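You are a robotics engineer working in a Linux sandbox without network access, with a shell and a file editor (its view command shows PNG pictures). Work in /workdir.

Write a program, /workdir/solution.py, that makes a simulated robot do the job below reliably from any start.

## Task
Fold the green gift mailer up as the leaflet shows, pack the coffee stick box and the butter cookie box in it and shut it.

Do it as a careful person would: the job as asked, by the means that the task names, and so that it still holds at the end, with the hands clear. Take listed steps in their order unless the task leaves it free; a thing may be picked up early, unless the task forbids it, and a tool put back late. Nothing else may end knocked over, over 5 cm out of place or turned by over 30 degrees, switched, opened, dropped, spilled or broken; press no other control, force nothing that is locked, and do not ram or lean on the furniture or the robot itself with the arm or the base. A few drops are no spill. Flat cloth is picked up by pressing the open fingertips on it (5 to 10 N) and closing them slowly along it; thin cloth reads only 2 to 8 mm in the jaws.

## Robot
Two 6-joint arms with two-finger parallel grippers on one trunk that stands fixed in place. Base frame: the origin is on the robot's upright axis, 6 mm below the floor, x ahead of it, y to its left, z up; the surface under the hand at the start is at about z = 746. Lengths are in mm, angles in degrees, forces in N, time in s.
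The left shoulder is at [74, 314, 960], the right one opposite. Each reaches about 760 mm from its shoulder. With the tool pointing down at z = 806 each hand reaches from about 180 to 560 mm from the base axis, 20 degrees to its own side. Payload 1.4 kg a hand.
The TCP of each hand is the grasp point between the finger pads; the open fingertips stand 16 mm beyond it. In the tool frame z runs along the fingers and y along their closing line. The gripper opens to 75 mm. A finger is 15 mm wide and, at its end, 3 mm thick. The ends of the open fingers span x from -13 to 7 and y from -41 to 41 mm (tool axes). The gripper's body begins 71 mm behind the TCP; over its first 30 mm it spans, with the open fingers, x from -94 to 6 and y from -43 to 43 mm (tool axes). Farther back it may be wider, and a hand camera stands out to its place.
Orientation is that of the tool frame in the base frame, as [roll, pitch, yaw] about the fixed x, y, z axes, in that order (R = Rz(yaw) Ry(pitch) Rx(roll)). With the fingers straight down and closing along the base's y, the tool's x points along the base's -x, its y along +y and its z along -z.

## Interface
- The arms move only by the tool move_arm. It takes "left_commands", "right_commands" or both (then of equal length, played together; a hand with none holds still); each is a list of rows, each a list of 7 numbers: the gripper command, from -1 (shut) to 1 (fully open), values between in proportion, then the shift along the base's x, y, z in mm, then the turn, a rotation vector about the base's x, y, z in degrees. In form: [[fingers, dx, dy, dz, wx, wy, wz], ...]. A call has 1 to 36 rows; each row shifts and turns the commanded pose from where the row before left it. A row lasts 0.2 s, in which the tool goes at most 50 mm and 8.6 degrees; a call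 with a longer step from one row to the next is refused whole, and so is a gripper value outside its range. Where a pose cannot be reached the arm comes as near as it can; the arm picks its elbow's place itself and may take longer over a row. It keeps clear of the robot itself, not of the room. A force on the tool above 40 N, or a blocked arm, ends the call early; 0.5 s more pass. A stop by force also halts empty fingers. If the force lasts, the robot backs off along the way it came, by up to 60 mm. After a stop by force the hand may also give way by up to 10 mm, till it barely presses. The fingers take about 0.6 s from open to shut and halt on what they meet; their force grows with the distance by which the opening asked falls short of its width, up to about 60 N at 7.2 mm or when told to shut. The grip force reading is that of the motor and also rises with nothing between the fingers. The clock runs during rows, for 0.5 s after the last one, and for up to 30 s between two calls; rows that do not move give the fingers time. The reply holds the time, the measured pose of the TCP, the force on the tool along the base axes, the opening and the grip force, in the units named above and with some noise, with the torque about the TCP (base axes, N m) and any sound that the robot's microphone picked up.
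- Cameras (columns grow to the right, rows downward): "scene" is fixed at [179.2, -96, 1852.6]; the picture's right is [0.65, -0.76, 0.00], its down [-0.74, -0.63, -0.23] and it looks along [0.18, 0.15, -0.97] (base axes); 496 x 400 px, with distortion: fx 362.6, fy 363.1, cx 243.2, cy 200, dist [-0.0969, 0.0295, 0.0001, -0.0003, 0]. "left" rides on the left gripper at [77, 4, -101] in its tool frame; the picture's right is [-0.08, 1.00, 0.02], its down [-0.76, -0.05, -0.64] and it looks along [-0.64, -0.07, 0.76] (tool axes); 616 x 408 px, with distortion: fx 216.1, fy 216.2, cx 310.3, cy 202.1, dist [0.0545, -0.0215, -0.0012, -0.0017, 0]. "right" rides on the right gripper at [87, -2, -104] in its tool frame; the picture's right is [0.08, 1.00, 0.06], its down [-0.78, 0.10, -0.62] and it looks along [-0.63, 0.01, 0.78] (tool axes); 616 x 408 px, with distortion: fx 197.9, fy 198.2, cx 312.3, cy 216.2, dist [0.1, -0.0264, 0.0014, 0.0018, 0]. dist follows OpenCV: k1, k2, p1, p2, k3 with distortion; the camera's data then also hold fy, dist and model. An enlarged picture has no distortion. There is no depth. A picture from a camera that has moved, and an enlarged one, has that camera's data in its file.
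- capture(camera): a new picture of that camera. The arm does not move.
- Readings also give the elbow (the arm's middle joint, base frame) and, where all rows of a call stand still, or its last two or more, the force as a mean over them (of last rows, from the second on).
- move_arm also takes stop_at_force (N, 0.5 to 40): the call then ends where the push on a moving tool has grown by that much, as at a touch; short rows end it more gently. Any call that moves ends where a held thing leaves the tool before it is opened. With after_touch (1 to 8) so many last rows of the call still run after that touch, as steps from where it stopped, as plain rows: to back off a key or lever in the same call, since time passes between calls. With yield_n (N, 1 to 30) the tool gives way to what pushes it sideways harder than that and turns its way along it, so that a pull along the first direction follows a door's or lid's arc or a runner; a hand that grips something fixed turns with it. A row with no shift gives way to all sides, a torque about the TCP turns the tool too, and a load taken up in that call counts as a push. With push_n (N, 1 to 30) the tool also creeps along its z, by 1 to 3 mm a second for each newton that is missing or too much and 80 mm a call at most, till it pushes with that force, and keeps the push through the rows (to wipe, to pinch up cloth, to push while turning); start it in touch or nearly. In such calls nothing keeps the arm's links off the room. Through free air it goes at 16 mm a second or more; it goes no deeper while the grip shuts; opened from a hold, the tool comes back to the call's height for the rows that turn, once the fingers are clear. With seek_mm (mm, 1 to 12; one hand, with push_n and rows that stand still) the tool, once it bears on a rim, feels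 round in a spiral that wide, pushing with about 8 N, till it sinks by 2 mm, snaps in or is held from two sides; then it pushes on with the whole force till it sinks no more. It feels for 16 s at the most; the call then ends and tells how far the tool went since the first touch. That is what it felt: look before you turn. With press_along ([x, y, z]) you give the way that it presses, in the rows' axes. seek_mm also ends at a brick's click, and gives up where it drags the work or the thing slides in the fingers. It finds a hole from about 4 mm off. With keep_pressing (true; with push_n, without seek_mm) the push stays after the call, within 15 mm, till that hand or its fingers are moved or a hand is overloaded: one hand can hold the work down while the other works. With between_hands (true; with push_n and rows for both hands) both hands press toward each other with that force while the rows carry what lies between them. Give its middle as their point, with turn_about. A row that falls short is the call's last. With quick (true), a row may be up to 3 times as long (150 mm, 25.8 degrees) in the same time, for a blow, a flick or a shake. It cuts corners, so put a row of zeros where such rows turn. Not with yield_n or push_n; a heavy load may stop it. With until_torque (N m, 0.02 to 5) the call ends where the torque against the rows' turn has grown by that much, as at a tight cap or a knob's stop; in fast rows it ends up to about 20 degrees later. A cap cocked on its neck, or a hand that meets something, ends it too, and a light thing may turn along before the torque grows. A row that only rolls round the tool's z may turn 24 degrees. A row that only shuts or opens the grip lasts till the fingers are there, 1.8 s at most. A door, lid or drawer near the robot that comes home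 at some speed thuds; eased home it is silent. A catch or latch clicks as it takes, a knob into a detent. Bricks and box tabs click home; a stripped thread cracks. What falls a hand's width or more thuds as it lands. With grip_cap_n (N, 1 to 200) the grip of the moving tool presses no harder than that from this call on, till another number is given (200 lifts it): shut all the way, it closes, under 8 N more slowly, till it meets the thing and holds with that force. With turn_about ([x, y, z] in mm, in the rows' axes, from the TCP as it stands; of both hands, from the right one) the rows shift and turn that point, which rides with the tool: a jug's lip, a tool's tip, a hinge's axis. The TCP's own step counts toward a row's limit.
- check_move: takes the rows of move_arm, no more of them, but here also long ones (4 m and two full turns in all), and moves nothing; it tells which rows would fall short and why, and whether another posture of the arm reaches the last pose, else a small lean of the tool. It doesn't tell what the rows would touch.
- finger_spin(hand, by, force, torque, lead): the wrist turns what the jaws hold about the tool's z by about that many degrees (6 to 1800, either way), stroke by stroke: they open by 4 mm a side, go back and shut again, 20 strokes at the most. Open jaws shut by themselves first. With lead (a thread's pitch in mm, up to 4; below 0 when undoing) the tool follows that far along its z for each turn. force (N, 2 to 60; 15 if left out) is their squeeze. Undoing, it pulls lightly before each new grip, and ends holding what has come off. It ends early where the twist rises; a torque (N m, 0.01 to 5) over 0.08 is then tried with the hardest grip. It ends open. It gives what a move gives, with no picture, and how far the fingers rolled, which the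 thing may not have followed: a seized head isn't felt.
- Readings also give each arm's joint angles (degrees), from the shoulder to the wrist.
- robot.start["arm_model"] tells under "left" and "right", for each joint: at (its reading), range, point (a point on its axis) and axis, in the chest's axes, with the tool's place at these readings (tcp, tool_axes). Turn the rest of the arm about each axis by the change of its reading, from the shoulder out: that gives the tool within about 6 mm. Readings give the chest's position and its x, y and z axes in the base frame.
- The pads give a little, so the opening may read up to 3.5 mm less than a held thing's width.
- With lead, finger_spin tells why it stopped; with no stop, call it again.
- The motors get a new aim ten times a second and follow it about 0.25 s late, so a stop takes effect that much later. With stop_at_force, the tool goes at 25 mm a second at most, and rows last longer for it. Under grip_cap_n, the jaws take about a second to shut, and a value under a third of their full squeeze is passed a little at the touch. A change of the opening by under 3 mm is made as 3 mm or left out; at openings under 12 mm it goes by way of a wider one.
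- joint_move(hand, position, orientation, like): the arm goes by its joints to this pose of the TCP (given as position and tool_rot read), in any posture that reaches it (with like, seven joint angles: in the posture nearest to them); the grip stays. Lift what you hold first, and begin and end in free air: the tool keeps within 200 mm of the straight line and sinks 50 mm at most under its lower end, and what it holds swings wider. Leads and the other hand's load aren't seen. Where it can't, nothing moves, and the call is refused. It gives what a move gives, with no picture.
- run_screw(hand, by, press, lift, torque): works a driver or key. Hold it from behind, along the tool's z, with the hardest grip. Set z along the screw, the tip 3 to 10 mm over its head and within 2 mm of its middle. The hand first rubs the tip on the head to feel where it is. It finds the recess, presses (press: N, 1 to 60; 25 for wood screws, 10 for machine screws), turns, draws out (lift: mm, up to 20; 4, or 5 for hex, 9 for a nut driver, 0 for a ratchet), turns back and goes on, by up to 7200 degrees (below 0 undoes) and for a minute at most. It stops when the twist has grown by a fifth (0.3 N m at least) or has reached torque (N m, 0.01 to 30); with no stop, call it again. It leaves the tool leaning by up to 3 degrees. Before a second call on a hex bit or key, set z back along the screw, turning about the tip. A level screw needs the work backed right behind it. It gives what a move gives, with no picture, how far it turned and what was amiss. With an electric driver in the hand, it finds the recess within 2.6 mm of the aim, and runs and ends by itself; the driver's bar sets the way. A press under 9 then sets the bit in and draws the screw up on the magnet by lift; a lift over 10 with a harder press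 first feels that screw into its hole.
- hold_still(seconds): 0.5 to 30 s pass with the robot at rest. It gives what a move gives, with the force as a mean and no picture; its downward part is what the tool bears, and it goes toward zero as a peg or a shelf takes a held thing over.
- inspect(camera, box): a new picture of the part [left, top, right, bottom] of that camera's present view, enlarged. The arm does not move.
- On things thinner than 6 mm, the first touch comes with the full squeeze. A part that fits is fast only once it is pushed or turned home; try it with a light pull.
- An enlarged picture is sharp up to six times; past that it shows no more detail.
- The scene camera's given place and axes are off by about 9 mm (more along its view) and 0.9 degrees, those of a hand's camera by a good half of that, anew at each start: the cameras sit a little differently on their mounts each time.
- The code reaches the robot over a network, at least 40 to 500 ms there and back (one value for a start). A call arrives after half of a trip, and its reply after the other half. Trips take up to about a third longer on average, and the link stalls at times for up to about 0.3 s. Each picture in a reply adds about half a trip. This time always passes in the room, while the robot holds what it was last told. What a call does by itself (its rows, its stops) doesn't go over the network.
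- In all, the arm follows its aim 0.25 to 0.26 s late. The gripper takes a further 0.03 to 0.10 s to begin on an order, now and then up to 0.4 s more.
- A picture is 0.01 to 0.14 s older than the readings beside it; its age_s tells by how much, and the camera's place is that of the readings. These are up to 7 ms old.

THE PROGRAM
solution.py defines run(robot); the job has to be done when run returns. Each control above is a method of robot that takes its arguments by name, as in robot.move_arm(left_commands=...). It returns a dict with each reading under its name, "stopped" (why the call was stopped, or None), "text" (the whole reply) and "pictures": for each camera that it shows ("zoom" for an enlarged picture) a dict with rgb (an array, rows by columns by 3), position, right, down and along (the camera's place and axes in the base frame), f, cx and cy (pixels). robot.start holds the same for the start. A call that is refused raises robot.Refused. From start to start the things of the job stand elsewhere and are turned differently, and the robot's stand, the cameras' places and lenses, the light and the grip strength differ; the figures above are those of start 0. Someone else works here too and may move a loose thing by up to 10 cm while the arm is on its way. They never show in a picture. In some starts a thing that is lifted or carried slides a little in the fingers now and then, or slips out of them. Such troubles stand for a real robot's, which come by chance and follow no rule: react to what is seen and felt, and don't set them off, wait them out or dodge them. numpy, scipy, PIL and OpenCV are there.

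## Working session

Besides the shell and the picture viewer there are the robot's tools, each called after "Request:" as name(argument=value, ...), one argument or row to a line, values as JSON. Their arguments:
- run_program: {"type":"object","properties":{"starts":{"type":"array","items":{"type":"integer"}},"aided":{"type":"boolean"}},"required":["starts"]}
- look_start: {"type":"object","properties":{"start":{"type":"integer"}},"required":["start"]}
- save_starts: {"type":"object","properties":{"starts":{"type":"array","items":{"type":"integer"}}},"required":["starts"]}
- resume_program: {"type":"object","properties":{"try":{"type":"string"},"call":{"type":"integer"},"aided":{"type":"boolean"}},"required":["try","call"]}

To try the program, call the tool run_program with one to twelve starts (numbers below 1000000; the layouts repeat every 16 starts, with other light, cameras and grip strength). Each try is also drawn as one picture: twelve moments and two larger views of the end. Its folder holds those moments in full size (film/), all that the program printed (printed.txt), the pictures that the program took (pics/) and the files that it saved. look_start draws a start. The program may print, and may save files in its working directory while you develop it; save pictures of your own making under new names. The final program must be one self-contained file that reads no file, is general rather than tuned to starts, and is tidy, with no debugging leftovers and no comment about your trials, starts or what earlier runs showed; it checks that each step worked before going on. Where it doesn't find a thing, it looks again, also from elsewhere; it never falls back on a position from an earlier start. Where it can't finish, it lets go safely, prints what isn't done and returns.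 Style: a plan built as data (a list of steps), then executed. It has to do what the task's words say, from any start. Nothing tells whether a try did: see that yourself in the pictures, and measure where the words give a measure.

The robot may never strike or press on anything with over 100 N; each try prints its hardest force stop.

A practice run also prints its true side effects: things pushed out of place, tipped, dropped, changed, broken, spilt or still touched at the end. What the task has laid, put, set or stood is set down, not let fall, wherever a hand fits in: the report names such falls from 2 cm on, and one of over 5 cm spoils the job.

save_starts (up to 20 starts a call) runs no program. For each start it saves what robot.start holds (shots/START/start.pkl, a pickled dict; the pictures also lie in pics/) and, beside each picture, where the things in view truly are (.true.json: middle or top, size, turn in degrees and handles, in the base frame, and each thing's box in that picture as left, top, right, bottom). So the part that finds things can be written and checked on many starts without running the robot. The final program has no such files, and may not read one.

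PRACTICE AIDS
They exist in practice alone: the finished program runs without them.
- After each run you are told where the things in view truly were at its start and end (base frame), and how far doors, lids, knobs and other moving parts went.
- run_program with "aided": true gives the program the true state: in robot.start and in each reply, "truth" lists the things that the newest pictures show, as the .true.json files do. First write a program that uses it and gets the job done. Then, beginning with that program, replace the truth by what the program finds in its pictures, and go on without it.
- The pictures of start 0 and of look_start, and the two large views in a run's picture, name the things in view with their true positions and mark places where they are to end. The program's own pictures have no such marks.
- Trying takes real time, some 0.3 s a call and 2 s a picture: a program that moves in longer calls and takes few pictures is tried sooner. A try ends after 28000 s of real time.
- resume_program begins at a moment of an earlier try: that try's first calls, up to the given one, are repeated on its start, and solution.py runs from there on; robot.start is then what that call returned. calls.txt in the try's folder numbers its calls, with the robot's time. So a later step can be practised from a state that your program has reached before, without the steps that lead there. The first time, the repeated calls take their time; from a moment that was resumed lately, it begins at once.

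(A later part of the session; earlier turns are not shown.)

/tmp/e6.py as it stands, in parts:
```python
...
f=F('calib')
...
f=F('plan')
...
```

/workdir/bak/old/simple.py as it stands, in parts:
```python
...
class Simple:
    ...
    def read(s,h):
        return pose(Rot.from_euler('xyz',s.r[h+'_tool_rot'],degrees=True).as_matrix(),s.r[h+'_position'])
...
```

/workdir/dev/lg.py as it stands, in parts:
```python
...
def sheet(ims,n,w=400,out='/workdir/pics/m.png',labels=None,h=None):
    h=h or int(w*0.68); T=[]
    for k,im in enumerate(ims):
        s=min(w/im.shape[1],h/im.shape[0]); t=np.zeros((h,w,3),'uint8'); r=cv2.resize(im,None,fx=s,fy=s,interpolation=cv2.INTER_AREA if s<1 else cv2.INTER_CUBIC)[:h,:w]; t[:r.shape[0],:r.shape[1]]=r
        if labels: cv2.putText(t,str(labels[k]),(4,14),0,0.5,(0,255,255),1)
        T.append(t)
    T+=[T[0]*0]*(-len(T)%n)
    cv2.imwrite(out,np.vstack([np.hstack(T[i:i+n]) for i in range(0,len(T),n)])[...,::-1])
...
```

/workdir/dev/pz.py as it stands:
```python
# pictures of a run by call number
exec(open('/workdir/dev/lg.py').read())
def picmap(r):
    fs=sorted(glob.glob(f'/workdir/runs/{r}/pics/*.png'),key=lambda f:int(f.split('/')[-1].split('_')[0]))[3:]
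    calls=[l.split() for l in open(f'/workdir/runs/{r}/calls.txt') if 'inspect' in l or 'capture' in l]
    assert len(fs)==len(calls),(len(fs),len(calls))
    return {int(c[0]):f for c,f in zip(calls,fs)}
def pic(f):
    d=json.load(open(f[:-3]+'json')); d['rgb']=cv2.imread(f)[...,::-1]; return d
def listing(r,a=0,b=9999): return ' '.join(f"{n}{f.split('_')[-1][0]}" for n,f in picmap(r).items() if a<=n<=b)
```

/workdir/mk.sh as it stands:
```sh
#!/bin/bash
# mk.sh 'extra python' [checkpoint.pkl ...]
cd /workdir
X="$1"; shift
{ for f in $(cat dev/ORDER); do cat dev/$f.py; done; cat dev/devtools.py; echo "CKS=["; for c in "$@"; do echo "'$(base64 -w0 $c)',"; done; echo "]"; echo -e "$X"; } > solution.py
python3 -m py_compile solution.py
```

View /workdir/pics/m.png

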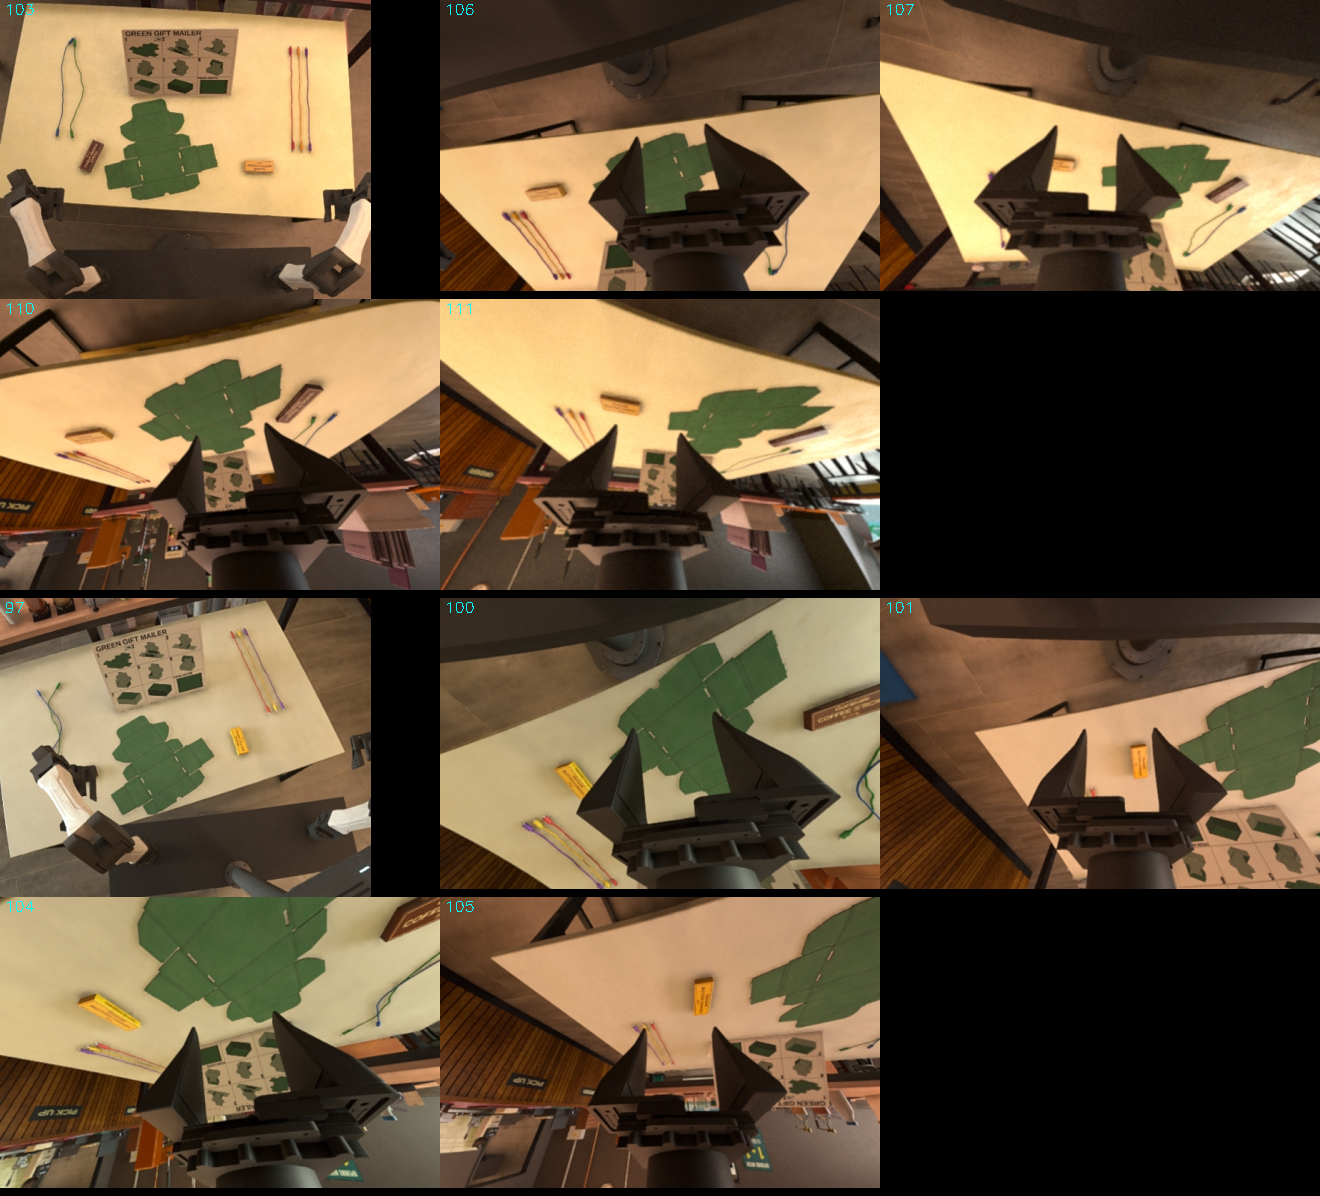

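```bash
cd /workdir && sed -n 111,205p dev/plan.py | grep -v "^ *say(\|# dev"; sed -n 184,208p dev/fold.py; sed -n 311,328p dev/plan.py; ls runs/072_start235/film; awk '$1>=670 && $1<=762 {printf "%s:%s%s ", $1,$2,($4=="move_arm"?"":substr($4,1,1))}' runs/072_start235/calls.txt
```

```text
    def room_for(self, carton):
        """A map of the distance from the other box and from all that the mailer and the hands need."""
        others = [c.corners(c.place) for c in self.cartons.values() if c is not carton and c.place is not None]
        return self.table.apart_from(self.table.way(self.place, self.goal), self.angles, others)

    def draw_near(self, carton):
        """Drags a box by its top toward where its hand works with ease."""
        top, room = apply(carton.place, carton.size * Z / 2), self.room_for(carton)
        wanted = vec(390, sign(carton.side) * 330, top[2]) - top
        ways = [np.linspace(0, 1, 8)[:, None] * (turn(Z * yaw) @ unit(wanted)) * min(np.linalg.norm(wanted), 130)
                for yaw in (0, 15, -15, 30, -30, 45, -45)]
        way = min(ways, key=lambda way: sum(self.table.lack(carton.rim(carton.place) + shift, 10, r)
                                            for shift in way for r in (room, None)))
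        carton.lose()
        if self.angles["back"] > 45:
            self.move(carton.side, [Station(self.wide(carton.side, self.body.arms[carton.side].aim))], 30)
        self.drag(5, 5 + 28 * (self.angles["back"] > 45), **{carton.side: top + way})

    def choose_grip(self, carton, places):
        """A grip with which the hand reaches the box and the first possible of some places for it; and that place."""
        def approach(T):
            return [T, pose(p=80 * Z) @ T, self.wide(carton.side, pose(p=80 * Z) @ T)]

        def possible(T):
            return all(self.body.arms[carton.side].reaches(P, 6) for P in approach(T)) and clears_robot(T, 15)

        grips = [grip for grip in carton.grips()
                 if possible(carton.place @ grip) and all(map(self.clears_mailer, approach(carton.place @ grip)))]
        return next(((grip, place) for choice in places for grip in grips for place in choice if possible(place @ grip)), (None, None))

    def see_carton(self, carton):
        """Takes a close look at a box on the table, and notes its print."""
        view = self.body.view(carton.side).find_card(carton.place[:3, 3])
        carton.place[2, 3] = self.place[2, 3] - HALF + carton.size[2] / 2
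        place, score = carton.fit([view], carton.place, (0, -3, 3, -6, 6))
        if score < 0.2:
            carton.lose()
            raise Trouble(f"the {carton.name} is not where it was")
        carton.place, carton.print = place, carton.top(view, place)

    def pick_up(self, carton, grip):
        """Looks at a box from close by, and lifts it a little."""
        for _ in range(3):
            before = carton.place
            self.skirt(carton.side, Station(before @ pose(p=(20 * np.sign(grip[0, 0]), 0, 55)) @ grip, WIDE), 100)
            self.see_carton(carton)
            if np.linalg.norm(twist_between(before, carton.place)) < 10:
                break
        self.take(carton, carton.place @ grip, WIDE)
        self.move(carton.side, [Station(pose(p=15 * Z) @ carton.place @ grip)], 8)
        self.check_load()

    def take(self, carton, T, gap):
        """Comes down to this pose of the tool and shuts the hand gently on the box."""
        self.move(carton.side, [Station(pose(p=35 * Z) @ T, gap), Station(T)])
        self.body.settle(carton.side, within=1.5)
        self.move(carton.side, [Station(T, 0)] * 3, squeeze=12)
        self.body.wait(0.5)
        self.load = (carton, T)
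        self.check_load()

    def check_load(self):
        carton, _ = self.load
        if abs(self.body.arms[carton.side].opening + 1 - carton.size[1]) > 5:
            self.load = None
            carton.lose()
            raise Trouble(f"the {carton.name} is not in the hand")

    def set_down(self, T, height):
        """Takes the box in the hand over a height to this pose of the tool, and lets it go there."""
        carton, _ = self.load
        self.reach(carton.side, Station(pose(p=6 * Z) @ T), height)
        self.check_load()
        self.move(carton.side, [Station(T, None, -2 * Z)], 4)
        self.load = None
        self.move(carton.side, [Station(T, carton.size[1] + 10), Station(T), Station(T @ pose(p=-25 * Z))])

    def clear_way(self, name):
        """Puts a box aside if it lies where the blank or the hands will go."""
        carton = self.cartons[name]
        if not self.find_carton(carton):
            return False
        room = self.room_for(carton)
        if not self.table.lack(carton.rim(carton.place), 15, room):
            return True

        def cost(place):
            lack = self.table.lack(carton.rim(place), 35, room) + self.table.lack(carton.rim(place), 25)
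            return 20 * lack + np.linalg.norm(place[:2, 3] - (390, sign(carton.side) * 330))

    def drag(self, press, lean, **ways):
        """Presses fingertips on a thing and takes it along, as each hand named follows its points in the base frame."""
        def station(side, k, rise, force=(0, 0, 0)):
            inward = self.body.arms[side].inward(ways[side][k])
            R = attitude(sign(side) * Y, lean, unit(inward), np.interp(np.linalg.norm(inward), (380, 600, 690), (0, 38, 58)))
            return Station(pose(R, ways[side][k] + rise * Z - R @ CORNER), 0, force, CORNER)

        def lag(side, k):
            return (ways[side][k] - apply(self.body.arms[side].tool, CORNER)) * (1, 1, 0)

        self.body.travel(self.place[2, 3] + 85, **{side: station(side, 0, 10) for side in ways})
        self.body.settle(*ways, within=2)
        self.holding = {side: station(side, 0, -2, -press * Z) for side in ways}
        self.body.move(5, **{side: [station(side, 0, -2), self.holding[side]] for side in ways})
        more = {side: np.zeros(3) for side in ways}
        for k in [*range(1, min(map(len, ways.values())) - 1), *[-1] * 5]:
            pulls = {side: more[side] + 0.4 * press * lag(side, k) / max(np.linalg.norm(lag(side, k)), 10) for side in ways}
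            self.body.move(16, **{side: [station(side, k, -2, pulls[side] - press * Z)] for side in ways})
            more = {side: np.clip(more[side] + 0.07 * lag(side, k), -3, 3) for side in ways}
            if k == -1 and max(np.linalg.norm(lag(side, k)) for side in ways) < 4:
                break
        self.let_go(*ways)

    def pry(self, side, hinge, length, rest, camera, lean, tilt, height):
        """Lifts a panel with one hand: one finger presses beside the crease, the other takes the cut edge along."""

    def pack(self, name):
        """Lays a box into the tray and sees to it that it leaves room for the lid's wings."""
        carton = self.cartons[name]
        carton.packed = False
        self.place_tray(3)
        if self.find_carton(carton) and not self.in_tray(carton):
            grip, held = self.choose_grip(carton, [[self.tilted(self.bed(carton) @ pose(turn(Z * yaw))) for yaw in (0, 180)]])
            if grip is None:
                self.draw_near(carton)
                return False
            self.pick_up(carton, grip)
            carton.inside = inv(self.place) @ held @ grip
            self.skirt(carton.side, self.above(carton, ROUND_LID), 30)
            self.look(carton.side)
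            self.place_tray(3, carton.side)
            self.check_load()
            self.move(carton.side, [self.above(carton, ROUND_LID), self.above(carton, 0)], 30)
00_0s.png
01_62s.png
02_99s.png
03_177s.png
04_252s.png
05_414s.png
06_511s.png
07_705s.png
08_870s.png
09_1127s.png
10_1246s.png
11_1371s.png
670:1022.7 671:1023.8 672:1025.0 673:1026.2 674:1027.6 675:1028.9 676:1030.1 677:1031.3 678:1032.6 679:1033.8 680:1035.0 681:1036.1 682:1037.7 683:1042.4 684:1042.8c 685:1045.6 686:1046.9h 687:1047.2c 688:1047.7c 689:1050.3 690:1051.7h 691:1052.0c 692:1052.5c 693:1056.1 694:1060.8 695:1061.9 696:1062.9 697:1064.2 698:1065.4 699:1066.7 700:1067.9 701:1069.1 702:1070.3 703:1071.6 704:1072.8 705:1074.1 706:1075.4 707:1076.7 708:1078.3 709:1083.0 710:1083.4c 711:1086.2 712:1087.5h 713:1087.8c 714:1088.3c 715:1091.0 716:1092.3h 717:1092.6c 718:1093.1c 719:1096.6 720:1101.3 721:1102.3 722:1103.5 723:1104.8 724:1106.0 725:1107.2 726:1108.5 727:1109.7 728:1111.0 729:1112.4 730:1113.7 731:1114.9 732:1116.0 733:1117.5 734:1118.8 735:1120.0 736:1121.7 737:1126.4 738:1126.7c 739:1129.6 740:1130.9h 741:1131.2c 742:1131.7c 743:1134.3 744:1135.7h 745:1136.0c 746:1136.5c 747:1140.3 748:1144.9 749:1146.0 750:1147.2 751:1148.4 752:1149.7 753:1151.0 754:1152.2 755:1153.5 756:1154.7 757:1156.0 758:1157.2 759:1158.2 760:1159.9 761:1164.6 762:1165.0c 
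```

```bash
cd /workdir && python3 - <<'E'
exec(open('/workdir/dev/pz.py').read())
m=picmap('072_start235'); ks=[684,692,718,746]
fs=sorted(glob.glob('/workdir/runs/072_start235/film/*'))
ims=[pic(m[k])['rgb'] for k in ks]+[cv2.imread(f)[...,::-1] for f in fs[9:11]]
sheet(ims,3,440,labels=ks+[f[-12:] for f in fs[9:11]])
E
```

```text
(no output)
```

View /workdir/pics/m.png

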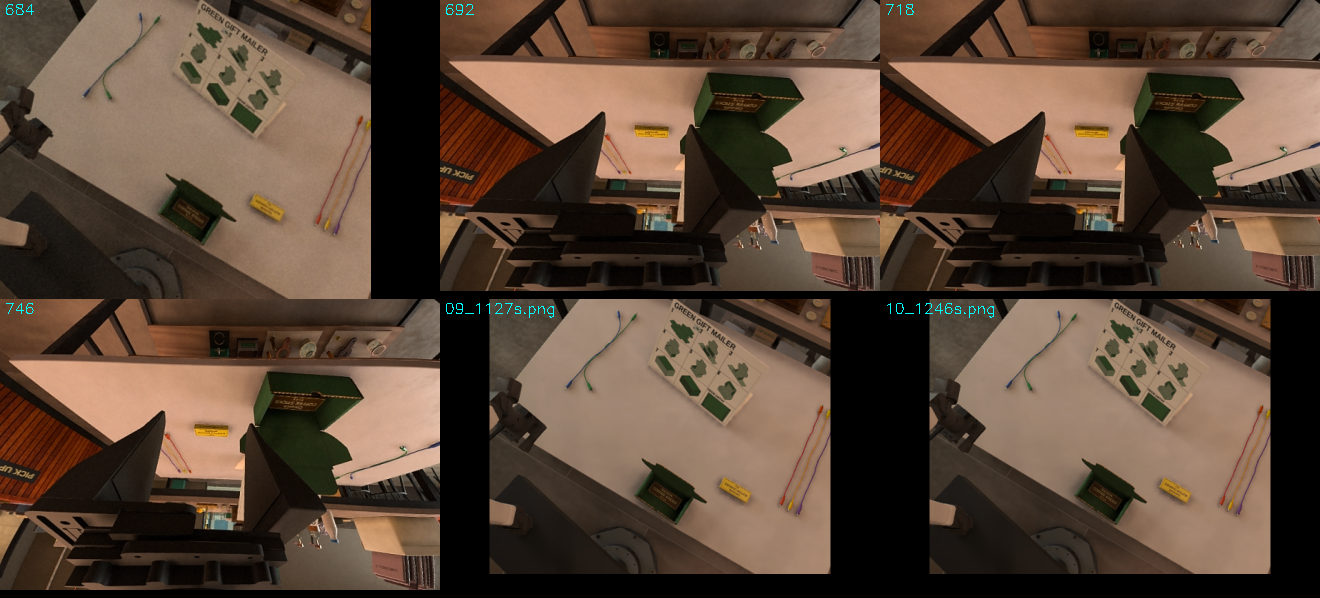

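```bash
cd /workdir; ./mk.sh 'MAX_TROUBLE=2;MAX_TRY={"pack the cookie":3}' && echo ok
```

```text
ok
```

Request:
run_program(
  starts=[223,224,235,236],
  aided=true,
)

```text
start 223: the program ran to its end; ended at 862 s after 607 calls; force stops 0; side effects: gift mailer right back ear is still touched; picture: runs/073_start223/film.png
truly, at the start (base frame, mm): green gift mailer middle [372.0, 36.0, 750.0], turned -97.0 degrees; coffee stick box middle [484.0, 309.0, 758.0], turned -63.0 degrees; green gift mailer inside top [376.0, 35.0, 752.0], turned -97.0 degrees; butter cookie box middle [377.0, -385.0, 758.0], turned -45.0 degrees; green gift mailer right inner wall middle [349.0, -152.0, 750.0], turned to 0.0 degrees (shut 90.0, open 0.0); green gift mailer left front ear middle [302.0, 154.0, 750.0], turned to -0.0 degrees (shut 90.0, open 0.0); green gift mailer right wall top middle [353.0, -118.0, 750.0], turned to 0.0 degrees (shut 90.0, open 0.0); green gift mailer left outer wall middle [386.0, 155.0, 750.0], turned to -0.0 degrees (shut 90.0, open 0.0); green gift mailer front wall middle [287.0, 46.0, 750.0], turned to 0.0 degrees (shut 90.0, open 0.0); green gift mailer right outer wall middle [357.0, -83.0, 750.0], turned to -0.0 degrees (shut 90.0, open 0.0); green gift mailer left wall top middle [391.0, 189.0, 750.0], turned to 0.0 degrees (shut 90.0, open 0.0); green gift mailer left inner wall middle [395.0, 223.0, 750.0], turned to 0.0 degrees (shut 90.0, open 0.0); green gift mailer right back ear middle [442.0, -83.0, 750.0], turned to 0.0 degrees (shut 90.0, open 0.0); green gift mailer right front ear middle [275.0, -62.0, 750.0], turned to -0.0 degrees (shut 90.0, open 0.0); green gift mailer left back ear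 middle [469.0, 133.0, 750.0], turned to 0.0 degrees (shut 90.0, open 0.0); green gift mailer back wall middle [457.0, 25.0, 750.0], turned to -0.0 degrees (shut 90.0, open 0.0)
truly, at the end (base frame, mm): green gift mailer middle [352.0, -5.0, 750.0], turned -84.0 degrees; coffee stick box middle [484.0, 309.0, 758.0], turned -63.0 degrees; green gift mailer inside top [356.0, -5.0, 752.0], turned -84.0 degrees; butter cookie box middle [377.0, -385.0, 758.0], turned -45.0 degrees; green gift mailer right back ear middle [393.0, -92.0, 781.0], turned to 76.4 degrees (shut 90.0, open 0.0); green gift mailer left wall top middle [344.0, 80.0, 814.0], turned to 71.6 degrees (shut 90.0, open 0.0); green gift mailer right outer wall middle [364.0, -125.0, 751.0], turned to 0.6 degrees (shut 90.0, open 0.0); green gift mailer right front ear middle [331.0, -92.0, 780.0], turned to 92.4 degrees (shut 90.0, open 0.0); green gift mailer left outer wall middle [343.0, 83.0, 782.0], turned to 89.5 degrees (shut 90.0, open 0.0); green gift mailer left inner wall middle [344.0, 73.0, 785.0], turned to 102.3 degrees (shut 90.0, open 0.0); green gift mailer right wall top middle [368.0, -159.0, 751.0], turned to -0.1 degrees (shut 90.0, open 0.0); green gift mailer left lid wing middle [403.0, 101.0, 866.0], turned to -1.5 degrees (shut 90.0, open 0.0); green gift mailer right lid wing middle [422.0, -99.0, 866.0], turned to 0.3 degrees (shut 90.0, open 0.0); green gift mailer back wall middle [407.0, 0.0, 782.0], turned to 87.5 degrees (shut 90.0, open 0.0); green gift mailer right inner wall middle [371.0, -193.0, 751.0], turned to 0.1 degrees (shut 90.0, open 0.0); green gift mailer front wall middle [299.0, -10.0, 781.0], turned to 90.8 degrees (shut 90.0, open 0.0)
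truly, parts that move: green gift mailer right inner wall turns from 90 (shut) to 0 (open) degrees: 0 at the start, 0 to 0.1 on the way, 0.1 at the end; green gift mailer left front ear turns from 90 (shut) to 0 (open) degrees: -0 at the start, -73 to 155.6 on the way, 89.5 at the end; green gift mailer right wall top turns from 90 (shut) to 0 (open) degrees: 0 at the start, -0.1 to 0 on the way, -0.1 at the end; green gift mailer left outer wall turns from 90 (shut) to 0 (open) degrees: -0 at the start, -0 to 90.4 on the way, 89.5 at the end; green gift mailer front wall turns from 90 (shut) to 0 (open) degrees: 0 at the start, 0 to 159.5 on the way, 90.8 at the end; green gift mailer right outer wall turns from 90 (shut) to 0 (open) degrees: -0 at the start, -0.2 to 5.6 on the way, 0.6 at the end; green gift mailer left wall top turns from 90 (shut) to 0 (open) degrees: 0 at the start, -0.1 to 99.3 on the way, 71.6 at the end; green gift mailer left inner wall turns from 90 (shut) to 0 (open) degrees: 0 at the start, 0 to 104.7 on the way, 102.3 at the end

start 224: the program ran to its end; ended at 154 s after 120 calls; force stops 0; side effects: none; picture: runs/073_start224/film.png
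truly, at the start (base frame, mm): green gift mailer middle [480.0, 100.0, 747.0], turned -78.0 degrees; coffee stick box middle [521.0, 375.0, 755.0], turned 156.0 degrees; green gift mailer inside top [484.0, 101.0, 749.0], turned -78.0 degrees; butter cookie box middle [474.0, -286.0, 755.0], turned 88.0 degrees; green gift mailer right front ear middle [420.0, -24.0, 747.0], turned to -0.0 degrees (shut 90.0, open 0.0); green gift mailer front wall middle [397.0, 83.0, 747.0], turned to 0.0 degrees (shut 90.0, open 0.0); green gift mailer left inner wall middle [442.0, 285.0, 747.0], turned to 0.0 degrees (shut 90.0, open 0.0); green gift mailer right outer wall middle [504.0, -18.0, 747.0], turned to -0.0 degrees (shut 90.0, open 0.0); green gift mailer right wall top middle [511.0, -52.0, 747.0], turned to 0.0 degrees (shut 90.0, open 0.0); green gift mailer right inner wall middle [518.0, -85.0, 747.0], turned to 0.0 degrees (shut 90.0, open 0.0); green gift mailer left wall top middle [449.0, 252.0, 747.0], turned to 0.0 degrees (shut 90.0, open 0.0); green gift mailer left front ear middle [376.0, 189.0, 747.0], turned to -0.0 degrees (shut 90.0, open 0.0); green gift mailer left outer wall middle [456.0, 217.0, 747.0], turned to -0.0 degrees (shut 90.0, open 0.0); green station plug middle [611.0, 460.0, 751.0], turned -75.0 degrees; blue station plug middle [618.0, 521.0, 751.0], turned -95.0 degrees; green gift mailer right back ear middle [584.0, 10.0, 747.0], turned to 0.0 degrees (shut 90.0, open 0.0)
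truly, at the end (base frame, mm): green gift mailer middle [480.0, 100.0, 747.0], turned -78.0 degrees; coffee stick box middle [521.0, 375.0, 755.0], turned 156.0 degrees; green gift mailer inside top [484.0, 101.0, 749.0], turned -78.0 degrees; butter cookie box middle [474.0, -286.0, 755.0], turned 88.0 degrees; green gift mailer left inner wall middle [442.0, 285.0, 747.0], turned to 0.0 degrees (shut 90.0, open 0.0); green gift mailer left wall top middle [449.0, 252.0, 747.0], turned to 0.0 degrees (shut 90.0, open 0.0); purple station plug middle [552.0, -501.0, 751.0], turned 86.0 degrees; yellow station plug middle [554.0, -467.0, 751.0], turned 86.0 degrees; green gift mailer left front ear middle [376.0, 189.0, 747.0], turned to -0.0 degrees (shut 90.0, open 0.0); red station plug middle [557.0, -432.0, 751.0], turned 86.0 degrees; green gift mailer left outer wall middle [456.0, 217.0, 747.0], turned to -0.0 degrees (shut 90.0, open 0.0); green station plug middle [611.0, 460.0, 751.0], turned -75.0 degrees; blue station plug middle [618.0, 521.0, 751.0], turned -95.0 degrees; green gift mailer left back ear middle [540.0, 223.0, 747.0], turned to 0.0 degrees (shut 90.0, open 0.0)
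truly, parts that move: green gift mailer right front ear turns from 90 (shut) to 0 (open) degrees: -0 at the start, -0 to -0 on the way, -0 at the end; green gift mailer front wall turns from 90 (shut) to 0 (open) degrees: 0 at the start, 0 to 0 on the way, 0 at the end; green gift mailer left inner wall turns from 90 (shut) to 0 (open) degrees: 0 at the start, 0 to 0 on the way, 0 at the end; green gift mailer right outer wall turns from 90 (shut) to 0 (open) degrees: -0 at the start, -0 to -0 on the way, -0 at the end; green gift mailer right wall top turns from 90 (shut) to 0 (open) degrees: 0 at the start, 0 to 0 on the way, 0 at the end; green gift mailer right inner wall turns from 90 (shut) to 0 (open) degrees: 0 at the start, 0 to 0 on the way, 0 at the end; green gift mailer left wall top turns from 90 (shut) to 0 (open) degrees: 0 at the start, 0 to 0 on the way, 0 at the end; green gift mailer left front ear turns from 90 (shut) to 0 (open) degrees: -0 at the start, -0 to -0 on the way, -0 at the end

start 235: the program ran to its end; ended at 1158 s after 778 calls; force stops 0; side effects: none; picture: runs/073_start235/film.png
truly, at the start (base frame, mm): green gift mailer middle [467.0, 121.0, 732.0], turned -53.0 degrees; coffee stick box middle [461.0, 444.0, 740.0], turned 5.0 degrees; green gift mailer inside top [470.0, 123.0, 734.0], turned -53.0 degrees; butter cookie box middle [624.0, -179.0, 740.0], turned 99.0 degrees; green gift mailer left wall top middle [374.0, 245.0, 732.0], turned to 0.0 degrees (shut 90.0, open 0.0); green gift mailer left inner wall middle [354.0, 272.0, 732.0], turned to 0.0 degrees (shut 90.0, open 0.0); green gift mailer left front ear middle [335.0, 157.0, 732.0], turned to -0.0 degrees (shut 90.0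, open 0.0); green gift mailer left outer wall middle [395.0, 217.0, 732.0], turned to -0.0 degrees (shut 90.0, open 0.0); green gift mailer left back ear middle [469.0, 258.0, 732.0], turned to 0.0 degrees (shut 90.0, open 0.0); green gift mailer front wall middle [399.0, 70.0, 732.0], turned to 0.0 degrees (shut 90.0, open 0.0); green gift mailer back wall middle [536.0, 172.0, 732.0], turned to -0.0 degrees (shut 90.0, open 0.0); green gift mailer left lid wing middle [543.0, 302.0, 732.0], turned to 0.0 degrees (shut 90.0, open 0.0); green gift mailer lid middle [603.0, 222.0, 732.0], turned to -0.0 degrees (shut 90.0, open 0.0); green gift mailer right front ear middle [465.0, -17.0, 732.0], turned to -0.0 degrees (shut 90.0, open 0.0); green gift mailer right outer wall middle [539.0, 24.0, 732.0], turned to -0.0 degrees (shut 90.0, open 0.0); green gift mailer right back ear middle [600.0, 84.0, 732.0], turned to 0.0 degrees (shut 90.0, open 0.0)
truly, at the end (base frame, mm): green gift mailer middle [425.0, 16.0, 732.0], turned -81.0 degrees; coffee stick box middle [434.0, 18.0, 743.0], turned -82.0 degrees; green gift mailer inside top [429.0, 16.0, 734.0], turned -81.0 degrees; butter cookie box middle [624.0, -180.0, 740.0], turned 99.0 degrees; red station plug middle [706.0, -342.0, 736.0], turned 100.0 degrees; yellow station plug middle [712.0, -377.0, 736.0], turned 100.0 degrees; green gift mailer left lid wing middle [464.0, 123.0, 848.0], turned to 0.2 degrees (shut 90.0, open 0.0); purple station plug middle [718.0, -411.0, 736.0], turned 100.0 degrees; green gift mailer left wall top middle [411.0, 100.0, 796.0], turned to 81.6 degrees (shut 90.0, open 0.0); green gift mailer left outer wall middle [411.0, 103.0, 764.0], turned to 89.6 degrees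 (shut 90.0, open 0.0); green gift mailer left inner wall middle [412.0, 96.0, 765.0], turned to 97.6 degrees (shut 90.0, open 0.0); green gift mailer tuck flap middle [481.0, 25.0, 928.0], turned to -0.0 degrees (shut 90.0, open 0.0); green gift mailer left back ear middle [442.0, 105.0, 763.0], turned to 89.5 degrees (shut 90.0, open 0.0); green gift mailer lid middle [480.0, 25.0, 848.0], turned to -0.3 degrees (shut 90.0, open 0.0); green gift mailer right lid wing middle [495.0, -74.0, 848.0], turned to 0.3 degrees (shut 90.0, open 0.0); green gift mailer front wall middle [371.0, 7.0, 763.0], turned to 89.0 degrees (shut 90.0, open 0.0)
truly, parts that move: green gift mailer left wall top turns from 90 (shut) to 0 (open) degrees: 0 at the start, -0.1 to 99.2 on the way, 81.6 at the end; green gift mailer left inner wall turns from 90 (shut) to 0 (open) degrees: 0 at the start, 0 to 104.4 on the way, 97.6 at the end; green gift mailer left front ear turns from 90 (shut) to 0 (open) degrees: -0 at the start, -71.6 to 157.6 on the way, 89.5 at the end; green gift mailer left outer wall turns from 90 (shut) to 0 (open) degrees: -0 at the start, -0.2 to 90.4 on the way, 89.6 at the end; green gift mailer left back ear turns from 90 (shut) to 0 (open) degrees: 0 at the start, 0 to 151.5 on the way, 89.5 at the end; green gift mailer front wall turns from 90 (shut) to 0 (open) degrees: 0 at the start, 0 to 159.1 on the way, 89 at the end; green gift mailer back wall turns from 90 (shut) to 0 (open) degrees: -0 at the start, -0 to 89.3 on the way, 89.3 at the end; green gift mailer left lid wing turns from 90 (shut) to 0 (open) degrees: 0 at the start, 0 to 0.2 on the way, 0.2 at the end

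start 236: the program ran to its end; ended at 155 s after 120 calls; force stops 0; side effects: none; picture: runs/073_start236/film.png
truly, at the start (base frame, mm): green gift mailer middle [347.0, 222.0, 751.0], turned -63.0 degrees; coffee stick box middle [381.0, 553.0, 759.0], turned 104.0 degrees; green gift mailer inside top [351.0, 224.0, 753.0], turned -63.0 degrees; butter cookie box middle [454.0, -106.0, 759.0], turned 8.0 degrees; green gift mailer left inner wall middle [262.0, 391.0, 751.0], turned to 0.0 degrees (shut 90.0, open 0.0); green station plug middle [420.0, 687.0, 755.0], turned 64.0 degrees; blue station plug middle [429.0, 742.0, 755.0], turned -132.0 degrees; green gift mailer left wall top middle [277.0, 360.0, 751.0], turned to 0.0 degrees (shut 90.0, open 0.0); yellow station plug middle [590.0, -294.0, 755.0], turned 101.0 degrees; purple station plug middle [597.0, -328.0, 755.0], turned 101.0 degrees; red station plug middle [584.0, -260.0, 755.0], turned 101.0 degrees; green gift mailer left outer wall middle [293.0, 329.0, 751.0], turned to -0.0 degrees (shut 90.0, open 0.0); green gift mailer left back ear middle [373.0, 357.0, 751.0], turned to 0.0 degrees (shut 90.0, open 0.0); green gift mailer left front ear middle [223.0, 281.0, 751.0], turned to -0.0 degrees (shut 90.0, open 0.0); green gift mailer left lid wing middle [454.0, 388.0, 751.0], turned to 0.0 degrees (shut 90.0, open 0.0)
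truly, at the end (base frame, mm): green gift mailer middle [347.0, 222.0, 751.0], turned -63.0 degrees; coffee stick box middle [381.0, 553.0, 759.0], turned 104.0 degrees; green gift mailer inside top [351.0, 224.0, 753.0], turned -63.0 degrees; butter cookie box middle [454.0, -106.0, 759.0], turned 8.0 degrees; green gift mailer left inner wall middle [262.0, 391.0, 751.0], turned to 0.0 degrees (shut 90.0, open 0.0); green gift mailer left wall top middle [277.0, 360.0, 751.0], turned to 0.0 degrees (shut 90.0, open 0.0); green gift mailer left outer wall middle [293.0, 329.0, 751.0], turned to -0.0 degrees (shut 90.0, open 0.0); green gift mailer left back ear middle [373.0, 357.0, 751.0], turned to 0.0 degrees (shut 90.0, open 0.0); green gift mailer left front ear middle [223.0, 281.0, 751.0], turned to -0.0 degrees (shut 90.0, open 0.0); green gift mailer left lid wing middle [454.0, 388.0, 751.0], turned to 0.0 degrees (shut 90.0, open 0.0); green station plug middle [420.0, 687.0, 755.0], turned 64.0 degrees; green gift mailer back wall middle [424.0, 261.0, 751.0], turned to -0.0 degrees (shut 90.0, open 0.0); green gift mailer front wall middle [271.0, 184.0, 751.0], turned to 0.0 degrees (shut 90.0, open 0.0); green gift mailer lid middle [499.0, 299.0, 751.0], turned to -0.0 degrees (shut 90.0, open 0.0); blue station plug middle [429.0, 742.0, 755.0], turned -132.0 degrees; green gift mailer tuck flap middle [570.0, 335.0, 751.0], turned to -0.0 degrees (shut 90.0, open 0.0)
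truly, parts that move: green gift mailer left inner wall turns from 90 (shut) to 0 (open) degrees: 0 at the start, 0 to 0 on the way, 0 at the end; green gift mailer left wall top turns from 90 (shut) to 0 (open) degrees: 0 at the start, 0 to 0 on the way, 0 at the end; green gift mailer left outer wall turns from 90 (shut) to 0 (open) degrees: -0 at the start, -0 to -0 on the way, -0 at the end; green gift mailer left back ear turns from 90 (shut) to 0 (open) degrees: 0 at the start, 0 to 0 on the way, 0 at the end; green gift mailer left front ear turns from 90 (shut) to 0 (open) degrees: -0 at the start, -0 to -0 on the way, -0 at the end; green gift mailer left lid wing turns from 90 (shut) to 0 (open) degrees: 0 at the start, 0 to 0 on the way, 0 at the end; green gift mailer lid turns from 90 (shut) to 0 (open) degrees: -0 at the start, -0 to -0 on the way, -0 at the end; green gift mailer back wall turns from 90 (shut) to 0 (open) degrees: -0 at the start, -0 to -0 on the way, -0 at the end
```

```bash
cd /workdir; ls; ls runs | tail -30; wc -l dev/*.py
```

```text
__pycache__
bak
dev
dr.sh
final.py
last.sh
mk.sh
mont.py
o.sh
pics
runs
s.sh
shots
show_truth.py
solution.py
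start0
v.py
067_start209
067_start210
067_start211
067_start212
067_start213
067_start214
067_start215
067_start216
067_start217
067_start218
067_start219
069_start210
070_start70
071_start99
072_start215
072_start220
072_start221
072_start222
072_start223
072_start224
072_start226
072_start227
072_start231
072_start233
072_start235
072_start236
073_start223
073_start224
073_start235
073_start236
   318 dev/arms.py
   133 dev/base.py
   351 dev/calib.py
   118 dev/devtools.py
   124 dev/dry.py
     7 dev/ed.py
   450 dev/fold.py
    24 dev/lg.py
    11 dev/off.py
   463 dev/plan.py
    10 dev/pz.py
   391 dev/vision.py
    26 dev/vt.py
  2426 total
```

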